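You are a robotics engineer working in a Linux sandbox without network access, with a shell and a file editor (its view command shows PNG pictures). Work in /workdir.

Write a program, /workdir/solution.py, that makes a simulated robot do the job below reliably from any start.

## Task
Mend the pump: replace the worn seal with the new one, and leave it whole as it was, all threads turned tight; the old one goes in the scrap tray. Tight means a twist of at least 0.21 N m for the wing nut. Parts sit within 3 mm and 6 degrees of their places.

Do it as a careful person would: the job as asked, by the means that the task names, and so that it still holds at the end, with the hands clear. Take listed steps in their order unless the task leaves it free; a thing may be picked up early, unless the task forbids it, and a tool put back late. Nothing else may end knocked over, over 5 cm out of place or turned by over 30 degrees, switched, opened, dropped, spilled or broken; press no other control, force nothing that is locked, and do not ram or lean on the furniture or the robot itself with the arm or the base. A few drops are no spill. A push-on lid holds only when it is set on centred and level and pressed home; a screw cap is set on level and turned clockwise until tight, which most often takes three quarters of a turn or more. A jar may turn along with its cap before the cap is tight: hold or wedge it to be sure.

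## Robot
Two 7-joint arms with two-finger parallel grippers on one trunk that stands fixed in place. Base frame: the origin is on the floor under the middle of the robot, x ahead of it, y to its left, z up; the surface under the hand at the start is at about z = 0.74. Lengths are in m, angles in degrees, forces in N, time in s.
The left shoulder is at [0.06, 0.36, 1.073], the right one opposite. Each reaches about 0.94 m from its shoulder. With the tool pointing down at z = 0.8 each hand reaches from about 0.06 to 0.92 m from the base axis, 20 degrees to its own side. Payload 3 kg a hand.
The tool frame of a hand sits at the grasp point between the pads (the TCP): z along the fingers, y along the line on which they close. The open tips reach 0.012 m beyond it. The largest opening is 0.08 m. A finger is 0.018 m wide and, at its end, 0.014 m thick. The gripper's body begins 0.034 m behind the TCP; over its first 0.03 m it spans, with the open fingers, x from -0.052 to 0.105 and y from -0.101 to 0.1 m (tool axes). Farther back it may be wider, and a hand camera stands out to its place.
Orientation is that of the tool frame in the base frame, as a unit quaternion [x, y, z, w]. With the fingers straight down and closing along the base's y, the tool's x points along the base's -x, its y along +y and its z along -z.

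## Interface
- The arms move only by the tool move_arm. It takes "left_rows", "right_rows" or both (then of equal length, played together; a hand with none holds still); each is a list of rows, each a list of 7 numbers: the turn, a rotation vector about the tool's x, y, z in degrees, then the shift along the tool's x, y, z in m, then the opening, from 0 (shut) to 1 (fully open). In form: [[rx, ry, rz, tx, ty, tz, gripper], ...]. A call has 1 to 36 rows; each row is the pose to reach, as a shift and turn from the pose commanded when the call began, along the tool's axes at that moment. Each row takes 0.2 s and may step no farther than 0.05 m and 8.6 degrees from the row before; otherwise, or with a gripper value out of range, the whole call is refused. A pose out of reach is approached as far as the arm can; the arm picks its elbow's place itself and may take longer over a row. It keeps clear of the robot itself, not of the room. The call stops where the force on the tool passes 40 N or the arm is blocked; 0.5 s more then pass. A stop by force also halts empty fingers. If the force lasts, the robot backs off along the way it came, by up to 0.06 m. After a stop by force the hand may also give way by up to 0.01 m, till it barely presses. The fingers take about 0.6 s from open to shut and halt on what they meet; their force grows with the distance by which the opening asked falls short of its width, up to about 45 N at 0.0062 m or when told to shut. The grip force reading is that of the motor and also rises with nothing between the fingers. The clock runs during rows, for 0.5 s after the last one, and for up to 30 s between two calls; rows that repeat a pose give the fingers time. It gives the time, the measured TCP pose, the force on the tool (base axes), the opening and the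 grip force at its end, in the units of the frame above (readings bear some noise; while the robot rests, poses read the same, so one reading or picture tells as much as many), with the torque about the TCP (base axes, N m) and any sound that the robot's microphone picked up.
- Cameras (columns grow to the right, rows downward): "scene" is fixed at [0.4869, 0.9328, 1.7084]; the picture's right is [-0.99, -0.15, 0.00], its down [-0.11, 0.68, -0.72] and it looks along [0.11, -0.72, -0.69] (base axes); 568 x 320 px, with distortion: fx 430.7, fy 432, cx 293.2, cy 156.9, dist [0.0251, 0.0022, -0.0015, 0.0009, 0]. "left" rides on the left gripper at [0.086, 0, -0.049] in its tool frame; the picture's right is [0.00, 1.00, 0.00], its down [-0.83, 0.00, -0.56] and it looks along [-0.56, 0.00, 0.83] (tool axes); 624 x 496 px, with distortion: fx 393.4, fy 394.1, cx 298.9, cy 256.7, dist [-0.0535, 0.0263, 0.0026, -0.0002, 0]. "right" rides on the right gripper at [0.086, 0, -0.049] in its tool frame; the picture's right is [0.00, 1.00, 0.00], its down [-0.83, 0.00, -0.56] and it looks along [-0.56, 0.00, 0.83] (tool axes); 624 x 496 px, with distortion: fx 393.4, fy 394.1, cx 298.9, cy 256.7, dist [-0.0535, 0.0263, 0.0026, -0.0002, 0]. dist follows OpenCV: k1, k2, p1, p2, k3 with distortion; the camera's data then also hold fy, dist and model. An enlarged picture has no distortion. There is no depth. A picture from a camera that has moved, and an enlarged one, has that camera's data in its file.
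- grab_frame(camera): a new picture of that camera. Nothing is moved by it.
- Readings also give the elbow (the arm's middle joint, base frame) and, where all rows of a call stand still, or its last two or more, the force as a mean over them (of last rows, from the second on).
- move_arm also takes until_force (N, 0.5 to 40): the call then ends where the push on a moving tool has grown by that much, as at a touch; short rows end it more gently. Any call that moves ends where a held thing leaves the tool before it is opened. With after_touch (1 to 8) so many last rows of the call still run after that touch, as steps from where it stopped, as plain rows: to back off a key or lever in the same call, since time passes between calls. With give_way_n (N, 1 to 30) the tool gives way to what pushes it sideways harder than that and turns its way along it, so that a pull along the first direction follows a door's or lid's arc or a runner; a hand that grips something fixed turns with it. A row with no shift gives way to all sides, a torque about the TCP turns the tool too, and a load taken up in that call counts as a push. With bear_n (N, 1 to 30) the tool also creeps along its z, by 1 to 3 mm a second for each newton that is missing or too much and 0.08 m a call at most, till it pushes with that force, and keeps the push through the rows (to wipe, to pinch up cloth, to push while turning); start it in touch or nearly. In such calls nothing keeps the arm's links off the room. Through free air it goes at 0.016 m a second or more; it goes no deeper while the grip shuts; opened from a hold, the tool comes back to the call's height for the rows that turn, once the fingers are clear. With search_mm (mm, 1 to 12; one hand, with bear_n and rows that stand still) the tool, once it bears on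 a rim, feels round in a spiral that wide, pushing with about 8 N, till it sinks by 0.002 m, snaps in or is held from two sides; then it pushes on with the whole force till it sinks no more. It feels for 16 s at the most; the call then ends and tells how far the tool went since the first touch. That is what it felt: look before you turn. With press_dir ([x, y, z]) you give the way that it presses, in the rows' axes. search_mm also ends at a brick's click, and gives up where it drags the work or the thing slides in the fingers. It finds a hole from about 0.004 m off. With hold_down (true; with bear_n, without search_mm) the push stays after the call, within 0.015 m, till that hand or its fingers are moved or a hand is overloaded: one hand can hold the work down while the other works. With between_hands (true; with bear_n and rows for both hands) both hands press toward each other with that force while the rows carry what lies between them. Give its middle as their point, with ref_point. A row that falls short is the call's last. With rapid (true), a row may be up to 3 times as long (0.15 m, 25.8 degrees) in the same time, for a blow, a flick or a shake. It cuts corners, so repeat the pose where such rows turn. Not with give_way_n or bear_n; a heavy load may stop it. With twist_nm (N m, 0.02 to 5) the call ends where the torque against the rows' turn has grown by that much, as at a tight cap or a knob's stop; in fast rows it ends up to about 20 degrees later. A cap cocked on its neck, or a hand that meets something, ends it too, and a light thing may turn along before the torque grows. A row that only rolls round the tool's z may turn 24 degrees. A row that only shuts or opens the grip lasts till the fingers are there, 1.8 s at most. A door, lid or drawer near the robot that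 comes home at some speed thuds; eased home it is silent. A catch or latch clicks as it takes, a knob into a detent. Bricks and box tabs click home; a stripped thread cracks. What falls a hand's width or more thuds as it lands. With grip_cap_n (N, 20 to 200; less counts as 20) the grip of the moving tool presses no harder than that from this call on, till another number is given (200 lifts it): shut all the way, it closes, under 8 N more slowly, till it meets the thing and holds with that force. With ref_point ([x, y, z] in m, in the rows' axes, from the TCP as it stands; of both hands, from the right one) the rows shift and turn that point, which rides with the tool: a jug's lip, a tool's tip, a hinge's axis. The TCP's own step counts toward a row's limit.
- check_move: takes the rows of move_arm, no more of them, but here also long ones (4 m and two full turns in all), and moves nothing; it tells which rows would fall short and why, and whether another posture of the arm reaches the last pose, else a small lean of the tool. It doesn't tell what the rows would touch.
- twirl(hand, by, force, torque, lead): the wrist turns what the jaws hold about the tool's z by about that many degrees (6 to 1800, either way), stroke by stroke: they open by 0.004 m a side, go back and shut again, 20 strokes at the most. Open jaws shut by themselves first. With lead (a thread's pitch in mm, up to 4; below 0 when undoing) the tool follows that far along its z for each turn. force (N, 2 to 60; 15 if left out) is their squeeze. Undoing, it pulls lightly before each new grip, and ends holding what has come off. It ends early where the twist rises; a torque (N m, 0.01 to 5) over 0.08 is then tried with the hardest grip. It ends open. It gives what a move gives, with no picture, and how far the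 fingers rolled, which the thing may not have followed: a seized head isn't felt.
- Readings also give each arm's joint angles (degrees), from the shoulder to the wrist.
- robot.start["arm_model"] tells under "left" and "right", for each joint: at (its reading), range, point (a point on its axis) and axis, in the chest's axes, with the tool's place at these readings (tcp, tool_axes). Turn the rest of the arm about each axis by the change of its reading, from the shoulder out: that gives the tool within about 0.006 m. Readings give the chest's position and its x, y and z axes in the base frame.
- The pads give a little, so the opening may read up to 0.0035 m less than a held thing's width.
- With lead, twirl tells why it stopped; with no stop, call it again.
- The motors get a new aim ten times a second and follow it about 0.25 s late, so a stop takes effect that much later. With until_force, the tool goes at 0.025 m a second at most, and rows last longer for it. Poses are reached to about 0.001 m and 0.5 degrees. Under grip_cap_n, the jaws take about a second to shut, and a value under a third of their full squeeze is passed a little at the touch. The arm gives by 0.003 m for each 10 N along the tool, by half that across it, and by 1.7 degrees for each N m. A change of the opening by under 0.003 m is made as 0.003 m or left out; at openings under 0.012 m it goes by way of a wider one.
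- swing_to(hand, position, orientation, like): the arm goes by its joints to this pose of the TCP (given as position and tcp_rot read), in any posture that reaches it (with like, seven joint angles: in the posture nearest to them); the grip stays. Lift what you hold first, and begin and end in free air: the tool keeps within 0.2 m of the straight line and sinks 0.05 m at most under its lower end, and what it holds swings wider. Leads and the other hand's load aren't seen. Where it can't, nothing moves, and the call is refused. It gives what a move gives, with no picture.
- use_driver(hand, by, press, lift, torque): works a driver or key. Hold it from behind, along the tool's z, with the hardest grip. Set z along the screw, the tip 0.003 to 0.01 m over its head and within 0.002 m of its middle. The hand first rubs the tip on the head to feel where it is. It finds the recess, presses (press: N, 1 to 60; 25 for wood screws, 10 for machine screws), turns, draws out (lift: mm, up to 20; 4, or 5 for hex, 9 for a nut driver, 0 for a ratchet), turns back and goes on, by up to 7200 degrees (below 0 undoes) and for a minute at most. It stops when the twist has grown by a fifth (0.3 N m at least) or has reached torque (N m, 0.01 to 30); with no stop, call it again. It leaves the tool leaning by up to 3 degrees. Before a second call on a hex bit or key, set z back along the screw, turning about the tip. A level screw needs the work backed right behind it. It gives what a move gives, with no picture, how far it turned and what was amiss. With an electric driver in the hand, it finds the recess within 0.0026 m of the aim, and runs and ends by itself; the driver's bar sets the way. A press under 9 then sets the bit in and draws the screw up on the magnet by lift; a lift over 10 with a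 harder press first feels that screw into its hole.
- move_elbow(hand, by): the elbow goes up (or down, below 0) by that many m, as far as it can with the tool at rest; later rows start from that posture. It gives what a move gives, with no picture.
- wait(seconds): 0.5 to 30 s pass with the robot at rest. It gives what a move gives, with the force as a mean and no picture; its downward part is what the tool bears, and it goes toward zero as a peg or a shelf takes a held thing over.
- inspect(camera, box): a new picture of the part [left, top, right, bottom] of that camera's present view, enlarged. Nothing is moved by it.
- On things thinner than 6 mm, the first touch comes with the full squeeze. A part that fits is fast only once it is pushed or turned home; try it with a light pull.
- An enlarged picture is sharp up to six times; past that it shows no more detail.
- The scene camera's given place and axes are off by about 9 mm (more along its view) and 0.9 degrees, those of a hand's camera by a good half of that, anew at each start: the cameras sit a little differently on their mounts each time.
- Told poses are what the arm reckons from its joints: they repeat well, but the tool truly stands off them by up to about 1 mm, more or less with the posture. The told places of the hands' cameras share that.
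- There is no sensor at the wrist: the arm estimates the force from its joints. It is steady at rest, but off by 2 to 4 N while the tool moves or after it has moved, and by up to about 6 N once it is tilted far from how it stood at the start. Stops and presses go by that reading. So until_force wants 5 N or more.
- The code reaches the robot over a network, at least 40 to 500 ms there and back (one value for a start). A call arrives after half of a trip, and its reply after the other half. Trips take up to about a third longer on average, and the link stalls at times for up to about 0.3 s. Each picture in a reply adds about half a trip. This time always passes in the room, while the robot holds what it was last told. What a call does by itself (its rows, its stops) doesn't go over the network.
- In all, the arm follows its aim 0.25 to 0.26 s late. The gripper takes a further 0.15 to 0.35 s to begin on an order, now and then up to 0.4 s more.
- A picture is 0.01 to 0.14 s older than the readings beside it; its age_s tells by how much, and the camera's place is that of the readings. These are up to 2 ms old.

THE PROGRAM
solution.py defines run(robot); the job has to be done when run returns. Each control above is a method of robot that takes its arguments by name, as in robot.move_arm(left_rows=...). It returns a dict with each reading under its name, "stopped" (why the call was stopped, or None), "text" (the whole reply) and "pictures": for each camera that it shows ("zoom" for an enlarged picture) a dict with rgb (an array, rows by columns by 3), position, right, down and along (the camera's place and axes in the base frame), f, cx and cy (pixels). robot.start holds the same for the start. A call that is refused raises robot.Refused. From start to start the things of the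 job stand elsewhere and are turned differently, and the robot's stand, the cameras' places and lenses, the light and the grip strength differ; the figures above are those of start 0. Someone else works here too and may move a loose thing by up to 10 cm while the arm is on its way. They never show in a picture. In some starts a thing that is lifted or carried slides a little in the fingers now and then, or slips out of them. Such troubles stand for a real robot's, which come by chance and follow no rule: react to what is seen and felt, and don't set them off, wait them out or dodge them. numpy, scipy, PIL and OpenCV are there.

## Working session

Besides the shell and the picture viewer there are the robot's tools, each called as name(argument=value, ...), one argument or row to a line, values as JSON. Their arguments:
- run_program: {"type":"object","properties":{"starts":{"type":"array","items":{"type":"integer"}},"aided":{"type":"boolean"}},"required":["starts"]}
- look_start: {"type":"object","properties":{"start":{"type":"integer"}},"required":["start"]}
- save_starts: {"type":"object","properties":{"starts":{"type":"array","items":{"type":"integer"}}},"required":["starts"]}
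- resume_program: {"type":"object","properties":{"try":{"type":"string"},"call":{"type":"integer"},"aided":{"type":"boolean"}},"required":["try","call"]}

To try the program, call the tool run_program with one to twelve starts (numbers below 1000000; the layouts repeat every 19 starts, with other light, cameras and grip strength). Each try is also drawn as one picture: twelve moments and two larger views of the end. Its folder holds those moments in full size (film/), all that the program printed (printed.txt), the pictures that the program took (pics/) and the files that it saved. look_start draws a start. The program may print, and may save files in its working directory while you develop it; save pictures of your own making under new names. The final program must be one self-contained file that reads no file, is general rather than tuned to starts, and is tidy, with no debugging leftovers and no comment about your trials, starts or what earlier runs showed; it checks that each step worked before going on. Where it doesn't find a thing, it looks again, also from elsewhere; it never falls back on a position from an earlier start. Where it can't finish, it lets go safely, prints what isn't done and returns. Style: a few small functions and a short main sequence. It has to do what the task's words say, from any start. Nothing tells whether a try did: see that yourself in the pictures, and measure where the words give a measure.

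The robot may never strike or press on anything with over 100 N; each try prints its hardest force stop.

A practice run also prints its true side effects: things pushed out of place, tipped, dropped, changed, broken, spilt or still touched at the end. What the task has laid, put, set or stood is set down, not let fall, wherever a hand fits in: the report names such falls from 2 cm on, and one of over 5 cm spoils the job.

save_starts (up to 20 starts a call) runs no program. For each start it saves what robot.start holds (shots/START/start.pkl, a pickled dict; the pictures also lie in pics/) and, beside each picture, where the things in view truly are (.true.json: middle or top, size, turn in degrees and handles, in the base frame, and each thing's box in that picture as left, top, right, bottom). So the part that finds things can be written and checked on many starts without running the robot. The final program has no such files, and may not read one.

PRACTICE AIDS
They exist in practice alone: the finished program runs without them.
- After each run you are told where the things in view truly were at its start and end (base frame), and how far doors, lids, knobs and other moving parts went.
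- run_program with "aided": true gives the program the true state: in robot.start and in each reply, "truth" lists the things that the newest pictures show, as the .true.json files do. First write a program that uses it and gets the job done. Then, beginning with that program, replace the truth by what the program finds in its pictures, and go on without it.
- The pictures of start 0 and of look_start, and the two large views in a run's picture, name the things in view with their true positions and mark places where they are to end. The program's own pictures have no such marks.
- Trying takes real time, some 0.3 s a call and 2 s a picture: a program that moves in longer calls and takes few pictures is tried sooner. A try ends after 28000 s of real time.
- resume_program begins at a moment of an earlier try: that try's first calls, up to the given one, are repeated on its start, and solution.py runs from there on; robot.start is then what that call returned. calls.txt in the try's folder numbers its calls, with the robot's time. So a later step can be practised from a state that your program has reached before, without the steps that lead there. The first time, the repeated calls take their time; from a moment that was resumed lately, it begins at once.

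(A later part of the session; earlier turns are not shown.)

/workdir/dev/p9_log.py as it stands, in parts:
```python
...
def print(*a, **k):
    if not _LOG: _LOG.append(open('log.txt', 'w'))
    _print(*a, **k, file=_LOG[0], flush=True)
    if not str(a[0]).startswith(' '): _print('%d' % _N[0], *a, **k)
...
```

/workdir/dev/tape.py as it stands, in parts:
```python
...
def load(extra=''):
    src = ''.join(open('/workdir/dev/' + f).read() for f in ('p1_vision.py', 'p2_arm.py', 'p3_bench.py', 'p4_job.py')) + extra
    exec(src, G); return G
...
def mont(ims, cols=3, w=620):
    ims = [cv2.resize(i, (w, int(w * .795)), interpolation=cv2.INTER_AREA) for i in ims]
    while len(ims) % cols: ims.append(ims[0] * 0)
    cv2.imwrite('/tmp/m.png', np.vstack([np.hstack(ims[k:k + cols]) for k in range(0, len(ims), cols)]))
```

```bash
cd /workdir/runs; awk '$1>=2240' 041_start8/log.txt | grep "scan\|confirm" | cut -c1-200 | head -30; awk '$1>=244 && $1<=600' 041_start11/log.txt | grep "scan\|confirm" | cut -c1-170 | head -40;  awk '$1>=612' 041_start12/log.txt | grep "scan" | cut -c1-120
```

```text
    2254 scan casing span 0.12  tiles 7:
    2264 scan casing span 0.12  tiles 8:
    2277 scan casing span 0.12  tiles 11:
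    2289 scan casing span 0.12  tiles 9:
    2298 scan casing span 0.35  tiles 7:
    2307 scan casing span 0.35  tiles 7:
    2324 scan casing span 0.35  tiles 15:
    2342 scan casing span 0.35  tiles 15:
    2351 scan casing span 0.15 askew tiles 7:
    2360 scan casing span 0.15 askew tiles 7:
    2373 scan casing span 0.15 askew tiles 11:
    2385 scan casing span 0.15 askew tiles 9:
    260 scan impeller span 0.12  tiles 13:
    274 scan impeller span 0.12  tiles 9:
    288 scan impeller span 0.12  tiles 12: 0.44 [ 0.5714 -0.0476  0.74  ] yaw 4.7 tilt 3; 0.39 [ 0.5713 -0.0476  0.74  ] yaw -23.1 tilt 3;
    290 confirm impeller [ 0.5777 -0.0382  0.7284] yaw 2.1 tilt 5 [0.29 0.05] TRUE [0.562, -0.064, 0.771] yaw -86.0 tilt 0
    292 confirm impeller [ 0.5674 -0.0544  0.7485] yaw 1.6 tilt 3 [0.53 0.02] TRUE [0.562, -0.064, 0.771] yaw -86.0 tilt 0
    294 confirm impeller [ 0.5758 -0.0381  0.7271] yaw -39.8 tilt 6 [0.33 0.06] TRUE [0.562, -0.064, 0.771] yaw -86.0 tilt 0
    296 confirm impeller [ 0.5674 -0.0542  0.7483] yaw -33.9 tilt 3 [0.49 0.01] TRUE [0.562, -0.064, 0.771] yaw -86.0 tilt 0
    308 scan impeller span 0.12  tiles 10: 0.38 [ 0.5529 -0.063   0.74  ] yaw 4.9 tilt 5;
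    310 confirm impeller [ 0.5573 -0.0623  0.7476] yaw -21.5 tilt 5 [ 0.3  -0.03] TRUE [0.562, -0.064, 0.771] yaw -86.0 tilt 0
    312 confirm impeller [ 0.5573 -0.062   0.75  ] yaw 2.9 tilt 7 [0.31 0.02] TRUE [0.562, -0.064, 0.771] yaw -86.0 tilt 0
    377 scan impeller span 0.35  tiles 63:
    429 scan impeller span 0.35  tiles 50: 0.91 [ 0.2339 -0.0886  0.7475] yaw -72.0 tilt 49;
    431 confirm impeller [ 0.2286 -0.0827  0.7415] yaw -72.5 tilt 49 [0.75 0.09] 
    433 confirm impeller [ 0.2084 -0.0942  0.7145] yaw -64.5 tilt 56 [0.01 0.35] 
    520 scan impeller span 0.35  tiles 84:
    581 scan impeller span 0.35  tiles 58: 0.63 [0.1874 0.2472 0.7475] yaw -101.3 tilt 31; 0.59 [0.1873 0.2212 0.7475] yaw -104.3 tilt 31; 0.57 [0.1875 0.2549 0.7475] yaw
    583 confirm impeller [0.1871 0.2398 0.7473] yaw -104.4 tilt 31 [0.63 0.05] 
    585 confirm impeller [0.1867 0.2515 0.7471] yaw -98.1 tilt 31 [0.63 0.  ] 
    587 confirm impeller [0.1851 0.2323 0.7462] yaw -119.2 tilt 31 [0.61 0.07] 
    589 confirm impeller [0.1935 0.2296 0.7513] yaw -58.6 tilt 31 [0.63 0.  ] 
    591 confirm impeller [0.2    0.2701 0.755 ] yaw -66.6 tilt 31 [0.55 0.04] 
    593 confirm impeller [0.191  0.2496 0.7496] yaw -51.3 tilt 31 [0.56 0.  ] 
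    595 confirm impeller [ 0.5623 -0.0651  0.7627] yaw 15.4 tilt 0 [0.46 0.62] TRUE [0.562, -0.064, 0.771] yaw -86.0 tilt 0
    633 scan new seal span 0.12  tiles 19: 0.45 [0.7292 0.0079 0.8041] yaw -179.9 tilt 91; 0.41 [0.7787 0.0074 0.7521] y
    662 scan new seal span 0.12  tiles 19: 0.39 [ 0.6513 -0.0267  0.8041] yaw 83.5 tilt 90; 0.39 [0.7222 0.0123 0.8041] 
    694 scan new seal span 0.12  tiles 21: 0.51 [0.6618 0.1077 0.7521] yaw -96.6 tilt 90; 0.50 [0.7304 0.0128 0.8041] ya
    732 scan new seal span 0.12  tiles 20: 0.46 [ 0.6108 -0.0426  0.7576] yaw 12.6 tilt 89; 0.45 [0.649  0.0553 0.8041] 
    796 scan new seal span 0.35  tiles 50: 0.46 [0.729  0.0076 0.8041] yaw 179.1 tilt 90; 0.44 [0.7802 0.007  0.7521] ya
    870 scan new seal span 0.35  tiles 64: 0.68 [ 0.6791 -0.2672  0.7521] yaw 93.3 tilt 87; 0.65 [ 0.6789 -0.2819  0.752
    943 scan new seal span 0.35  tiles 54: 0.42 [0.6618 0.1079 0.7521] yaw -96.5 tilt 90; 0.42 [0.726  0.0158 0.8041] ya
    1018 scan new seal span 0.35  tiles 57: 0.52 [ 0.6472 -0.0339  0.8041] yaw 12.7 tilt 89; 0.49 [ 0.6066 -0.0435  0.75
    1056 scan new seal span 0.15 askew tiles 20: 0.47 [0.6866 0.0793 0.7608] yaw 0.6 tilt 104;
    1082 scan new seal span 0.15 askew tiles 20: 0.40 [0.6344 0.0851 0.7553] yaw -178.8 tilt 107; 0.39 [0.6796 0.1265 0.
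    1124 scan new seal span 0.15 askew tiles 23: 0.49 [0.7378 0.0336 0.7484] yaw -60.9 tilt 23; 0.44 [0.675  0.0056 0.79
    1158 scan new seal span 0.15 askew tiles 20: 0.47 [0.6313 0.0791 0.7608] yaw -3.1 tilt 104; 0.43 [ 0.6371 -0.0573  0
```

View /workdir/runs/041_start8/film.png

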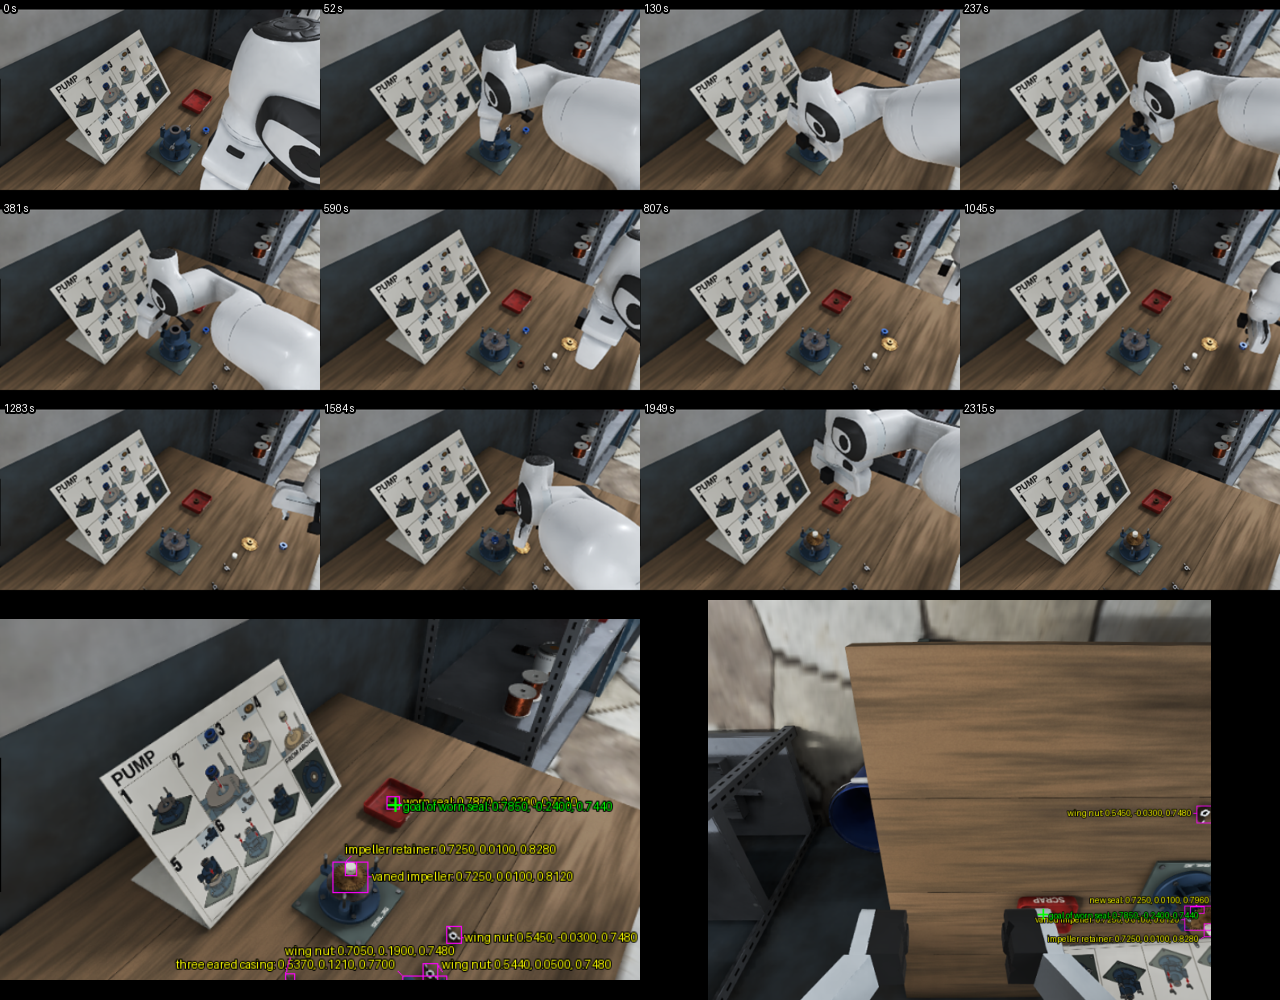

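```bash
cd /workdir/dev; python3 - <<'E'
import pickle,cv2,numpy as np
from tape import mont
ims=[]
with open('/workdir/runs/041_start8/log.pkl','rb') as f:
    for n in range(2400):
        try: name,k,r=pickle.load(f)
        except EOFError: break
        if n>=2240 and n<2247: print(n,name,r.get('left_position'),[t for t in r.get('truth',[]) if 'casing' in t['name']])
        if n>2245 and name=='inspect' and k['box'][2]-k['box'][0]>600 and len(ims)<4:
            ims.append(cv2.imdecode(r['pictures']['zoom']['rgb'],1)[...,::-1]); print(n,[t for t in r.get('truth',[]) if 'casing' in t['name']])
mont(ims,4,460)
E
```

```text
2240 move_arm [0.5446, 0.2509, 0.7898] [{'name': 'three eared casing', 'centre': [0.545, 0.25, 0.771], 'size': [0.108, 0.118, 0.062], 'yaw': -91.0, 'tilt': 0, 'foot_top_z': [0.74, 0.802]}]
2241 move_arm [0.5438, 0.2505, 0.8143] [{'name': 'three eared casing', 'centre': [0.544, 0.25, 0.795], 'size': [0.108, 0.118, 0.062], 'yaw': -91.0, 'tilt': 0, 'foot_top_z': [0.764, 0.827]}]
2242 move_arm [0.7252, 0.0103, 0.8908] [{'name': 'three eared casing', 'centre': [0.538, 0.122, 0.77], 'size': [0.108, 0.118, 0.062], 'yaw': -154.0, 'tilt': 117, 'foot_top_z': [0.687, 0.853]}]
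2243 move_arm [0.7253, 0.0105, 0.8909] [{'name': 'three eared casing', 'centre': [0.537, 0.121, 0.77], 'size': [0.108, 0.118, 0.062], 'yaw': -156.0, 'tilt': 117, 'foot_top_z': [0.688, 0.852]}]
2244 move_arm [0.7253, 0.0105, 0.8909] [{'name': 'three eared casing', 'centre': [0.537, 0.121, 0.77], 'size': [0.108, 0.118, 0.062], 'yaw': -156.0, 'tilt': 117, 'foot_top_z': [0.688, 0.852]}]
2245 move_arm [0.7247, 0.0103, 0.941] [{'name': 'three eared casing', 'centre': [0.537, 0.121, 0.77], 'size': [0.108, 0.118, 0.062], 'yaw': -156.0, 'tilt': 117, 'foot_top_z': [0.688, 0.852]}]
2246 move_arm [0.6505, 0.0107, 0.9896] [{'name': 'three eared casing', 'centre': [0.537, 0.121, 0.77], 'size': [0.108, 0.118, 0.062], 'yaw': -156.0, 'tilt': 117, 'foot_top_z': [0.688, 0.852]}]
2247 [{'name': 'three eared casing', 'centre': [0.537, 0.121, 0.77], 'size': [0.108, 0.118, 0.062], 'yaw': -156.0, 'tilt': 117, 'foot_top_z': [0.688, 0.852]}]
2256 [{'name': 'three eared casing', 'centre': [0.537, 0.121, 0.77], 'size': [0.108, 0.118, 0.062], 'yaw': -156.0, 'tilt': 117, 'foot_top_z': [0.688, 0.852]}]
2266 [{'name': 'three eared casing', 'centre': [0.537, 0.121, 0.77], 'size': [0.108, 0.118, 0.062], 'yaw': -156.0, 'tilt': 117, 'foot_top_z': [0.688, 0.852]}]
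2280 [{'name': 'three eared casing', 'centre': [0.537, 0.121, 0.77], 'size': [0.108, 0.118, 0.062], 'yaw': -156.0, 'tilt': 117, 'foot_top_z': [0.688, 0.852]}]
```

View /tmp/m.png

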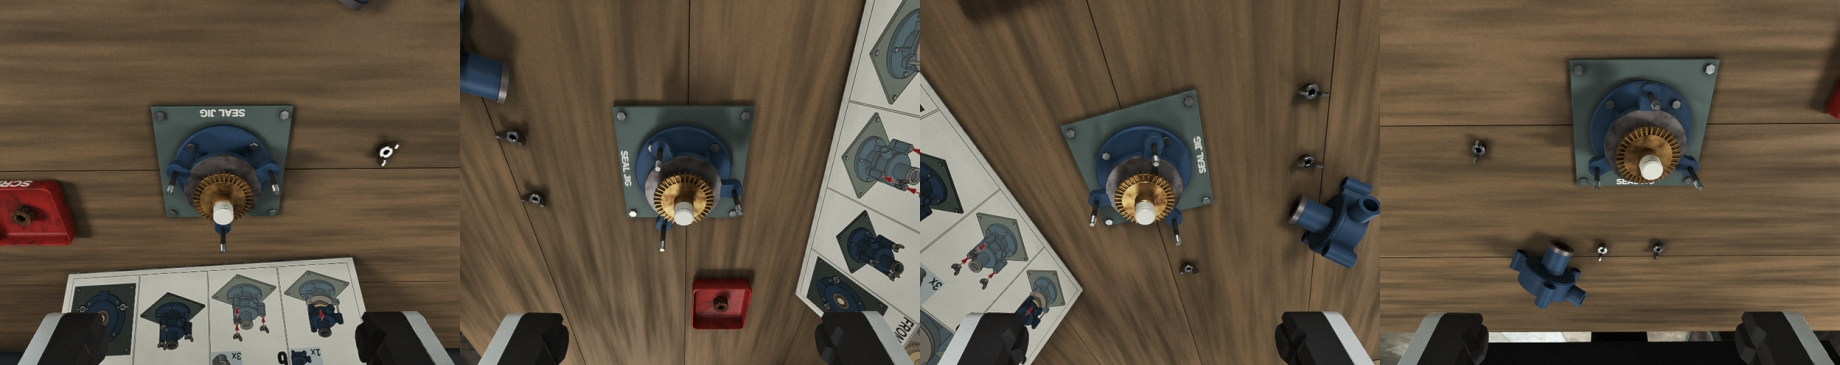

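```bash
cd /workdir/dev; ls -la; wc -l p*.py; cat build.sh; cat p1_vision.py
```

```text
total 224
drwxr-xr-x 4 agent agent  4096 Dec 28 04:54 .
drwxr-xr-x 7 agent agent  4096 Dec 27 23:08 ..
-rw-r--r-- 1 agent agent  1954 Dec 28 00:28 ba.py
-rwxr-xr-x 1 agent agent   241 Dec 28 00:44 build.sh
-rw-r--r-- 1 agent agent   767 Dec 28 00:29 d1.py
-rw-r--r-- 1 agent agent  2410 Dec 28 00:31 d2.py
-rw-r--r-- 1 agent agent  5345 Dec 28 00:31 dims.py
-rw-r--r-- 1 agent agent  1761 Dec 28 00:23 e1.py
-rw-r--r-- 1 agent agent  1239 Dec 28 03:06 held.py
-rw-r--r-- 1 agent agent   136 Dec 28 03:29 inj.py
-rw-r--r-- 1 agent agent  5367 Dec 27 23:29 lib.py
-rw-r--r-- 1 agent agent   613 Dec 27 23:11 mont.py
-rw-r--r-- 1 agent agent  1094 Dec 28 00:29 mounts.pkl
drwxr-xr-x 2 agent agent  4096 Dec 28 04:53 old
drwxr-xr-x 2 agent agent  4096 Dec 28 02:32 old1
-rw-r--r-- 1 agent agent 20747 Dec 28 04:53 p1_vision.py
-rw-r--r-- 1 agent agent  9107 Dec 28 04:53 p2_arm.py
-rw-r--r-- 1 agent agent 15410 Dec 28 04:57 p3_bench.py
-rw-r--r-- 1 agent agent 13837 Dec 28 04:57 p4_job.py
-rw-r--r-- 1 agent agent  6912 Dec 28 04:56 p9_log.py
-rw-r--r-- 1 agent agent  1480 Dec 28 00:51 replay.py
-rwxr-xr-x 1 agent agent   198 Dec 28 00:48 resume.sh
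-rw-r--r-- 1 agent agent  2615 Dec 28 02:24 spots.py
-rw-r--r-- 1 agent agent  2102 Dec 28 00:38 t1.py
-rw-r--r-- 1 agent agent  1048 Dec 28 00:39 t2.py
-rw-r--r-- 1 agent agent   928 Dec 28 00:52 t3.py
-rw-r--r-- 1 agent agent   784 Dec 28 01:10 t4.py
-rw-r--r-- 1 agent agent   532 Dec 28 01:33 t5.py
-rw-r--r-- 1 agent agent   439 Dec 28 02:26 t6.py
-rw-r--r-- 1 agent agent  1834 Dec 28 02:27 t7.py
-rw-r--r-- 1 agent agent  1381 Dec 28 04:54 t_hard.py
-rw-r--r-- 1 agent agent   831 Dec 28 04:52 t_held.py
-rw-r--r-- 1 agent agent  2906 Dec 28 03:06 tape.py
-rw-r--r-- 1 agent agent  6012 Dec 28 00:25 vis0.py
-rw-r--r-- 1 agent agent  1273 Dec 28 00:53 x1.py
-rw-r--r-- 1 agent agent  1946 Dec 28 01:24 x2.py
-rw-r--r-- 1 agent agent   571 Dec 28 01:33 x3.py
-rw-r--r-- 1 agent agent  2067 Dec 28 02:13 x4.py
  417 p1_vision.py
  186 p2_arm.py
  285 p3_bench.py
  348 p4_job.py
  124 p9_log.py
 1360 total
#!/bin/bash
cd /workdir/dev; cat p1_vision.py p2_arm.py p3_bench.py p4_job.py "$@" > ../solution.py; python3 -m pyflakes ../solution.py 2>/dev/null; python3 -c "exec(open('/workdir/solution.py').read()); make_things()"; wc -l ../solution.py
"""Replace the worn seal of a small pump.

Every thing on the bench is a set of convex solids. Their edges are fitted to the pictures of the
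hand cameras, and the same solids tell where a hand has room. The hand cameras are calibrated on
the pump. Shapes are given in mm, everything else in m and degrees.
"""
from contextlib import suppress
from dataclasses import dataclass, replace
from itertools import product

import cv2
import numpy as np
from scipy.optimize import least_squares
from scipy.spatial import ConvexHull
from scipy.spatial.transform import Rotation

HOVER = 0.05    # from this far back a hand looks at what it is about to take
PITCH = 0.001   # of the studs' thread
THREAD = 0.0065  # how far a wing nut rises before it is free
TIGHT = 0.55    # the rise of the wrist's twist at which a nut is tight, with room for the error of that reading
SEEN = 0.42     # the agreement of outline and picture from which a thing counts as seen


class Trouble(Exception):
    """A step did not work."""


class Lost(Trouble):
    """A thing cannot be found."""


# Geometry

def frame(place=(0, 0, 0), turn=(0, 0, 0)):
    """A 4x4 pose from a place and a rotation vector."""
    pose = np.eye(4)
    pose[:3, :3] = Rotation.from_rotvec(turn, degrees=True).as_matrix()
    pose[:3, 3] = place
    return pose


def upright(x=0.0, y=0.0, z=0.0, yaw=0.0):
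    return frame((x, y, z), (0, 0, yaw))


def carry(pose, points):
    return np.asarray(points) @ pose[:3, :3].T + pose[:3, 3]


def between(a, b):
    """Pose b in the frame of pose a."""
    return np.linalg.inv(a) @ b


def nudged(pose, shift=(0, 0, 0), turn=(0, 0, 0)):
    """A pose shifted, and turned on the spot, along the axes of the base."""
    return frame(pose[:3, 3] + shift, turn) @ frame(-pose[:3, 3]) @ pose


def turn_of(pose):
    return Rotation.from_matrix(pose[:3, :3]).as_rotvec(degrees=True)


def yaw_of(pose):
    return np.degrees(np.arctan2(pose[1, 0], pose[0, 0]))


def tilt_of(pose):
    return np.degrees(np.arccos(np.clip(pose[2, 2], -1, 1)))


def grid(span, step):
    """Level shifts that cover a square."""
    ticks = np.arange(-round(span / step), round(span / step) + 1) * step
    return np.stack(np.meshgrid(ticks, ticks, 0.0), axis=-1).reshape(-1, 3)


def ring(radius, z, x=0.0, y=0.0, sides=32):
    angle = np.arange(sides) * 2 * np.pi / sides
    return np.c_[x + radius * np.cos(angle), y + radius * np.sin(angle), np.full(sides, z)]


def oblong(x, y, radius, z):
    """The rim of a rectangle with round corners."""
    rim = carry(upright(yaw=9), ring(radius, z, sides=20))
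    return rim + np.sign(rim) * (x - radius, y - radius, 0)


def lathe(*profile, **where):
    return np.vstack([ring(radius, z, **where) for radius, z in profile])


def box(xs, ys, zs):
    return np.array(list(product(xs, ys, zs)), float)


class Shape:
    """Convex solids and the rims of holes in them, with points along their edges. Ragged solids have none."""

    def __init__(self, solids, rims=(), spacing=1.0, ragged=()):
        hulls = [ConvexHull(np.asarray(solid) / 1000) for solid in (*solids, *ragged)]
        self.faces = [np.unique(hull.equations.round(7), axis=0) for hull in hulls]
        self.tops = {hull.max_bound[2] for hull in hulls}
        self.corners = np.vstack([hull.points for hull in hulls])
        self.middle = (self.corners.min(axis=0) + self.corners.max(axis=0)) / 2
        self.radius = np.linalg.norm(self.corners - self.middle, axis=1).max()
        edges = [edge for hull in hulls[:len(solids)] for edge in self.hull_edges(hull)]
        for rim in rims:
            edges += [(a, b, (0, 0, 1), (0, 0, -1), True) for a, b in zip(rim / 1000, np.roll(rim, 1, 0) / 1000)]
        rows = []
        for a, b, left, right, sharp in edges:
            length = np.linalg.norm(b - a)
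            count = max(1, round(length * 1000 / spacing))
            rows += [[*(a + (b - a) * (k + 0.5) / count), *(b - a) / length, *left, *right, sharp]
                     for k in range(count)]
        self.edges = np.array(rows)
        self.skin = np.vstack([self.edges[::len(rows) // 400 + 1, :3], *(solid / 1000 for solid in ragged)])

    @staticmethod
    def hull_edges(hull):
        for i, neighbours in enumerate(hull.neighbors):
            for k, j in enumerate(neighbours):
                left, right = hull.equations[i, :3], hull.equations[j, :3]
                if i < j and left @ right < 0.9999:
                    a, b = hull.points[np.delete(hull.simplices[i], k)]
                    yield a, b, left, right, left @ right < 0.85

    def distance(self, points):
        """How far points lie outside the solids, at least."""
        return np.min([(points @ faces[:, :3].T + faces[:, 3]).max(axis=-1) for faces in self.faces], axis=0)

    def passage(self, points, ways, margin):
        """What share of their ways points go before they have left the solids behind for good."""
        share = np.zeros(len(points))
        for faces in self.faces:
            change = ways @ faces[:, :3].T + 1e-12
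            cross = (margin - points @ faces[:, :3].T - faces[:, 3]) / change
            enter, leave = np.where(change < 0, cross, 0).max(axis=1), np.where(change > 0, cross, 1).min(axis=1)
            share = np.maximum(share, leave * (enter < leave))
        return share

    def hides(self, points, eye):
        return self.passage(points, eye - points, -0.0001) > 0

    def outline(self, eye):
        """The edge points that show from a place, and the directions of their edges."""
        points, along, left, right, sharp = np.split(self.edges, [3, 6, 9, 12], axis=1)
        left, right = ((eye - points) * left).sum(axis=1) > 0, ((eye - points) * right).sum(axis=1) > 0
        shown = (left != right) | (left & (sharp[:, 0] > 0))
        shown[shown] = ~self.hides(points[shown], eye)
        return points[shown], along[shown]


# The things

STUDS = [(51 * np.cos(angle), 51 * np.sin(angle)) for angle in np.radians([115, -115, 0])]
JIG = ([box((-71.5, 71.5), (-71.5, 71.5), (0, 5.5)), lathe((54, 5.5), (54, 14)), lathe((37.6, 41), (37.6, 52)),
        lathe((4.5, 49), (4.5, 81), sides=12), lathe((3.5, 81), (3.5, 91), sides=12)]
       + [lathe((8.6, 42), (8.6, 52), x=x, y=y, sides=20) for x, y in STUDS]
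       + [lathe((2.8, 52), (2.8, 88), x=x, y=y, sides=10) for x, y in STUDS])
CASING = ([lathe((37.8, 0), (37.8, 24.5), (36.3, 26)), lathe((17, 26), (17, 56)), lathe((18.5, 56), (18.5, 62)),
           lathe((10.7, -30), (10.7, -57.7), sides=20)[:, ::-1] + (0, 0, 12)]
          + [lathe((8.3, 0), (8.3, 26.3), x=x, y=y, sides=20) for x, y in STUDS])
WING = np.array([(x, y, z) for y in (-1.4, 1.4)
                 for x, z in [(5.2, 1.5), (9, 1.5), (14.5, 8.5), (14.5, 14.7), (13, 17), (9, 17), (7, 14.7), (5.2, 8.5)]])
WALLS = [np.vstack([box((-46, 46), (36, 39), (0,)), box((-46, 46), (41, 44), (19.8,))]),
         np.vstack([box((47, 50), (-35, 35), (0,)), box((52, 54.8), (-35, 35), (19.8,))])]

WHOLE_PUMP = Shape(JIG + [solid + (0, 0, 52) for solid in CASING]
                   + [lathe((6.6, 78), (6.6, 87), x=x, y=y, sides=16) for x, y in STUDS], [ring(11.8, 114)], 2.5)
BARE_PUMP = Shape(JIG, [ring(12, 52)], 2.5, [lathe((30, 14), (30, 41), sides=16)])
COVER = Shape(CASING, [ring(11.8, 62)] + [ring(3.5, 26.3, x, y, 12) for x, y in STUDS], 2)
NUT = Shape([lathe((6.6, 0), (6.6, 9), sides=24), WING, WING * (-1, 1, 1)],
            [ring(3.3, z, sides=24) for z in (0, 9)], 0.6)
RETAINER = Shape([lathe((9, 0), (9, 11.9), (7.6, 13))], [ring(3.7, 0)])
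IMPELLER = Shape([lathe((22, 3), (22, 6)), lathe((9.5, 6), (9.5, 17.5))], [ring(5.35, 18, sides=6)],
                 ragged=[lathe((29, 0), (29, 5.3))])
HEXAGON = Shape([], [ring(5.35, 18, sides=6)], 0.3, [lathe((9.5, 6), (9.5, 17.5))])
SEAL = Shape([lathe((11, 0), (12, 1), (12, 5)), lathe((12, 10.6), (12, 14))], [ring(6.2, 0), ring(5.3, 14)],
             ragged=[lathe((11.3, 5), (11.3, 10.6))])
TRAY = Shape([], [oblong(55, 44.2, 11, 20), oblong(50.3, 39.5, 6, 0)], 3,
             [*WALLS, *(wall * (-1, -1, 1) for wall in WALLS), box((-47, 47), (-36, 36), (0, 4))])
LEAFLET = Shape([np.vstack([box((0, 193), (-210, 210), (0,)), box((141,), (-210, 210), (265,))])], spacing=8)

# Weights of log red, green and blue, and a constant, by which a colour is told from the bench's
BLUE, NOT_BLUE, RED, PALE = (-1, 0, 1, -0.45), (1, 0, -1, 0.45), (1, -1, 0, -0.45), (-1, 0, 1, -0.18)


@dataclass(eq=False)
class Thing:
    name: str
    shape: Shape
    symmetry: int = 0         # the least turn that leaves it as it was; 0 where it is round
    tint: tuple = ()          # its colour, where that matters
    patch: tuple = ()         # points of it that have this colour
    seat: np.ndarray = None   # its pose in the pump's frame
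    grip: float = 0.0         # the height of the TCP over its foot when it is held
    width: float = 0.0        # the finger gap then
    play: float = 0.011       # how much wider the fingers open around it
    falls: tuple = ()         # the tilt and roll of each way in which it may lie after a fall
    pose: np.ndarray = None

    @property
    def opening(self):
        return self.width + self.play

    @property
    def middle(self):
        return carry(self.pose, self.shape.middle)

    def distance(self, points):
        return self.shape.distance(carry(np.linalg.inv(self.pose), points))

    def hides(self, points, eye):
        inward = np.linalg.inv(self.pose)
        return self.shape.hides(carry(inward, points), carry(inward, eye))

    def attitudes(self, askew):
        """Its poses at the origin: those in which it rests on level ground, or those in which it leans on something."""
        slants = product(range(15, 180, 30), range(0, self.symmetry or 1, 45))
        for tilt, roll in slants if askew else ((0, 0), *self.falls):
            pose = frame(turn=(tilt, 0, 0)) @ upright(yaw=roll)
            lowest = carry(pose, self.shape.corners)[:, 2].min()
            pose[:3, 3] -= (*carry(pose, self.shape.middle * (0, 0, 1))[:2], lowest)
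            half = 180 if tilt % 180 else self.symmetry // 2
            yield from (upright(yaw=yaw_of(self.pose) + turn) @ pose for turn in range(-half, half + 1, 10 + 5 * askew))


def make_things():
    seal = dict(patch=ring(9, 13, sides=6), seat=upright(z=0.049), grip=0.0165, width=0.0223, falls=[(90, 0)])
    things = [
        Thing('pump', BARE_PUMP, 360, BLUE, ring(28, 78, sides=8)),
        Thing('leaflet', LEAFLET, 120, PALE, box((70,), (-120, -40, 40, 120), (130,))),
        Thing('tray', TRAY, 180, RED, ring(25, 12, sides=6)),
        Thing('casing', COVER, 360, BLUE, ring(28, 26, sides=8), upright(z=0.052), 0.050, 0.033),
        Thing('retainer', RETAINER, seat=upright(z=0.082), grip=0.0145, width=0.0167, falls=[(90, 0), (180, 0)]),
        Thing('impeller', IMPELLER, 60, seat=upright(z=0.063), grip=0.0215, width=0.0182, falls=[(15, 0)]),
        Thing('worn seal', SEAL, tint=NOT_BLUE, **seal),
        Thing('new seal', SEAL, tint=BLUE, **seal)]
    things += [Thing(f'wing nut {n + 1}', NUT, 180, seat=upright(x / 1000, y / 1000, 0.078), grip=0.014, width=0.011,
                     play=0.0055, falls=[(90, 20), (90, -20), (120, 0), (180, 0)]) for n, (x, y) in enumerate(STUDS)]
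    return {thing.name: thing for thing in things}


# Seeing

class View:
    """An enlarged picture, with the correction of its camera's place and the things that block it."""

    def __init__(self, picture, mount=np.eye(4), blockers=()):
        self.told = frame(picture['position'], Rotation.from_matrix(
            np.c_[picture['right'], picture['down'], picture['along']]).as_rotvec(degrees=True))
        self.mount, self.blockers = mount, [replace(thing) for thing in blockers]
        self.f, self.centre = picture['f'], np.array([picture['cx'], picture['cy']])
        self.log = np.log(np.asarray(picture['rgb'], np.float32) + 12)

    def eye(self, pose=np.eye(4)):
        return between(pose, self.told @ self.mount)[:3, 3]

    def project(self, points, pose=np.eye(4)):
        seen = carry(between(self.told @ self.mount, pose), points)
        return self.centre + self.f * seen[..., :2] / np.maximum(seen[..., 2:], 0.01)

    def scale(self, shape, pose):
        """Pixels to a metre at a thing."""
        return self.f / max(0.03, carry(between(self.told @ self.mount, pose), shape.middle)[2])

    def shows(self, points, pose=np.eye(4)):
        pixels = self.project(points, pose)
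        shown = np.all((pixels > 3) & (pixels < np.array(self.log.shape[1::-1]) - 4), axis=-1)
        for other in self.blockers:
            shown[shown] = ~other.hides(carry(pose, points[shown]), self.eye())
        return shown

    def tinted(self, thing, wood, shifts=np.zeros((1, 3))):
        """For each shift of a thing, whether the picture has its colour there."""
        colours = sample(self.log, self.project(carry(thing.pose, thing.patch / 1000) + shifts[:, None]))
        return np.median((colours - wood) @ thing.tint[:3], axis=1) + thing.tint[3] > 0

    def busy(self, points):
        """Whether the picture has edges of several directions at points, as wood grain has not."""
        corners = sum(cv2.cornerMinEigenVal(plane, 7) for plane in cv2.split(cv2.GaussianBlur(self.log, (0, 0), 1)))
        return sample(cv2.dilate(corners, np.ones((9, 9)))[..., None], self.project(points))[..., 0] > 0.05 ** 2

    def outline(self, shape, pose):
        """A shape's edge points with their pixels and the normals of the edges there."""
        points, along = shape.outline(self.eye(pose))
        pixels = self.project(points, pose)
        step = self.project(points + 1e-4 * along, pose) - pixels
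        return points, pixels, step[:, ::-1] * (1, -1) / (np.linalg.norm(step, axis=1, keepdims=True) + 1e-9)

    def directions(self, blur):
        """For each pixel the doubled angle of its edge, as a vector that is short where there is none."""
        image = cv2.GaussianBlur(self.log, (0, 0), max(1.0, blur))
        dy, dx = (slope * max(1.0, blur) for slope in np.gradient(image, axis=(0, 1)))
        field = np.dstack([(dx * dx - dy * dy).sum(axis=2), (2 * dx * dy).sum(axis=2)])
        return field / ((dx * dx + dy * dy).sum(axis=2, keepdims=True) + 0.003)

    def match(self, shape, pose, reach):
        """Pair a shape's edge points with edges of the picture within reach."""
        points, pixels, normals = self.outline(shape, pose)
        shown = self.shows(points, pose)
        points, pixels, normals = points[shown], pixels[shown], normals[shown]
        reach = max(2.0, reach * self.scale(shape, pose))
        blur, offsets = max(0.8, reach / 8), np.linspace(-reach, reach, 33)
        image = cv2.GaussianBlur(self.log, (0, 0), blur)
        ahead, behind = (sample(image, pixels[:, None] + (offsets[:, None] + shift) * normals[:, None])
                         for shift in (blur, -blur))
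        contrast = np.linalg.norm(ahead - behind, axis=2)
        inner = contrast[:, 1:-1]
        strength = ((inner >= contrast[:, :-2]) & (inner > contrast[:, 2:])) * inner / (inner + 0.15)
        each, best = np.arange(len(points)), (strength * np.exp(-1.5 * (offsets[1:-1] / reach) ** 2)).argmax(axis=1)
        before, at, after = (contrast[each, best + k] for k in range(3))
        fine = np.clip(0.5 * (before - after) / np.minimum(before - 2 * at + after, -1e-6), -1, 1)
        return points, pixels + (offsets[best + 1] + fine * reach / 16)[:, None] * normals, normals, strength[each, best]

    def agreement(self, shape, pose):
        """How well the picture's edges run along those of a shape: 0 by chance, 1 at best."""
        points, pixels, normals = self.outline(shape, pose)
        shown = self.shows(points, pose)
        field = self.directions(0.00015 * self.scale(shape, pose))
        return (sample(field, pixels[shown]) * doubled(normals[shown])).sum() / max(shown.sum(), 0.4 * len(shown), 1)


def sample(image, pixels):
    flat = np.asarray(pixels, np.float32).reshape(-1, 1, 2)
    parts = [cv2.remap(image, flat[k:k + 30000], None, cv2.INTER_LINEAR, borderMode=cv2.BORDER_REPLICATE)
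             for k in range(0, len(flat), 30000)]
    return np.concatenate(parts or [image[:0, :1]]).reshape(*np.shape(pixels)[:-1], image.shape[2])


def doubled(normals):
    return np.c_[normals[:, 0] ** 2 - normals[:, 1] ** 2, 2 * normals[:, 0] * normals[:, 1]]


def agreement(views, thing):
    return np.mean([view.agreement(thing.shape, thing.pose) for view in views])


def best_pose(view, shape, poses, shifts, step):
    """Of some poses, each moved by all shifts, the one whose outline suits a picture best, with its score."""
    field = view.directions(0.6 * step * view.scale(shape, poses[0]))
    field = np.pad(field[1:-1, 1:-1], ((1, 1), (1, 1), (0, 0)))
    tiles = np.round(shifts / 0.1) @ (1, 1000, 0)
    best = (0.0, poses[0])
    for tile, pose in product(np.unique(tiles), poses):
        some = shifts[tiles == tile]
        points, _, normals = view.outline(shape, frame(some.mean(axis=0)) @ pose)
        stride = len(points) // max(70, 150000 // len(shifts)) + 1
        pixels = view.project(carry(pose, points[::stride]) + some[:, None])
        scores = (sample(field, pixels) * doubled(normals[::stride])).sum(axis=2).mean(axis=1)
        if scores.max() > best[0]:
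            best = (scores.max(), frame(some[scores.argmax()]) @ pose)
    return best


def search(view, thing, span, wood=None):
    """The best pose within span of where a thing is thought to be. With the bench's colour given, its own counts."""
    step = min(thing.shape.radius / 14, span / 8)
    shifts = grid(span, step)
    if wood is not None:
        shifts = shifts[view.tinted(thing, wood, shifts)]
        shifts = shifts[view.shows(thing.middle + shifts)]
    turns = np.arange(-thing.symmetry / 2, thing.symmetry / 2 + 1, 5)
    return best_pose(view, thing.shape, [nudged(thing.pose, turn=(0, 0, turn)) for turn in turns], shifts, step)


def adjust(views, shape, matches, pose, reach, free, calibrate):
    """Move a pose along its free axes, and the camera on its mount if asked, till matched edges meet."""
    mount, sizes = views[0].mount, [view.scale(shape, pose) * reach / 4 for view in views]

    def apply(steps):
        change = np.zeros(6)
        change[list(free)] = steps[:len(free)]
        for view in views if calibrate else ():
            view.mount = mount @ frame(steps[-6:-3] / 1000, steps[-3:])
        return nudged(pose, change[:3] / 1000, change[3:])

    def misfit(steps):
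        moved = apply(steps)
        errors = np.concatenate([((view.project(points, moved) - targets) * normals).sum(axis=1) / size
                                 for view, size, (points, targets, normals, _) in zip(views, sizes, matches)])
        weights = np.concatenate([match[3] for match in matches])
        return np.r_[weights * np.sign(errors) * np.sqrt(np.log1p(errors ** 2)), 0.02 * steps]

    return apply(least_squares(misfit, np.zeros(len(free) + 6 * calibrate), max_nfev=15, diff_step=1e-4).x)


def fit(views, shape, pose, reach, free=(0, 1, 5), calibrate=False):
    """Draw a pose onto the edges in the pictures, from a first reach down to a quarter of it."""
    for share in (1, 0.7, 0.5, 0.35, 0.25):
        matches = [view.match(shape, pose, reach * share) for view in views]
        pose = adjust(views, shape, matches, pose, reach * share, free, calibrate)
    return pose


def triangulate(views, thing, span, reach, free, calibrate=False):
    """Find a thing in each of several pictures, and fit one pose to them all."""
    starts = [search(view, replace(thing, symmetry=min(30, thing.symmetry)), span)[1] for view in views]
    matches = [view.match(thing.shape, start, reach) for view, start in zip(views, starts)]
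    pose = adjust(views, thing.shape, matches, thing.pose, 5 * reach, free, calibrate)
    return fit(views, thing.shape, pose, reach, free, calibrate)


def refine(view, thing, pose, free):
    """Fit a thing's place along some axes, and its turn where that shows. Gives the agreement and the pose."""
    turn = (5,) if thing.symmetry or 40 < tilt_of(pose) < 140 else ()
    pose = fit([view], thing.shape, pose, thing.shape.radius / 12, free + turn)
    if thing.shape is IMPELLER:
        pose = pose @ upright(yaw=yaw_of(between(pose, fit([view], HEXAGON, pose, 0.001))))
    return view.agreement(thing.shape, pose), pose


def spot(view, thing, span, wood=None):
    """How well a thing shows within span of where it is thought to be, and its pose there."""
    starts = (search(view, thing, span, wood)[1], thing.pose)
    return max((refine(view, thing, start, (0, 1)) for start in starts[:1 + (wood is None)]), key=lambda find: find[0])
```

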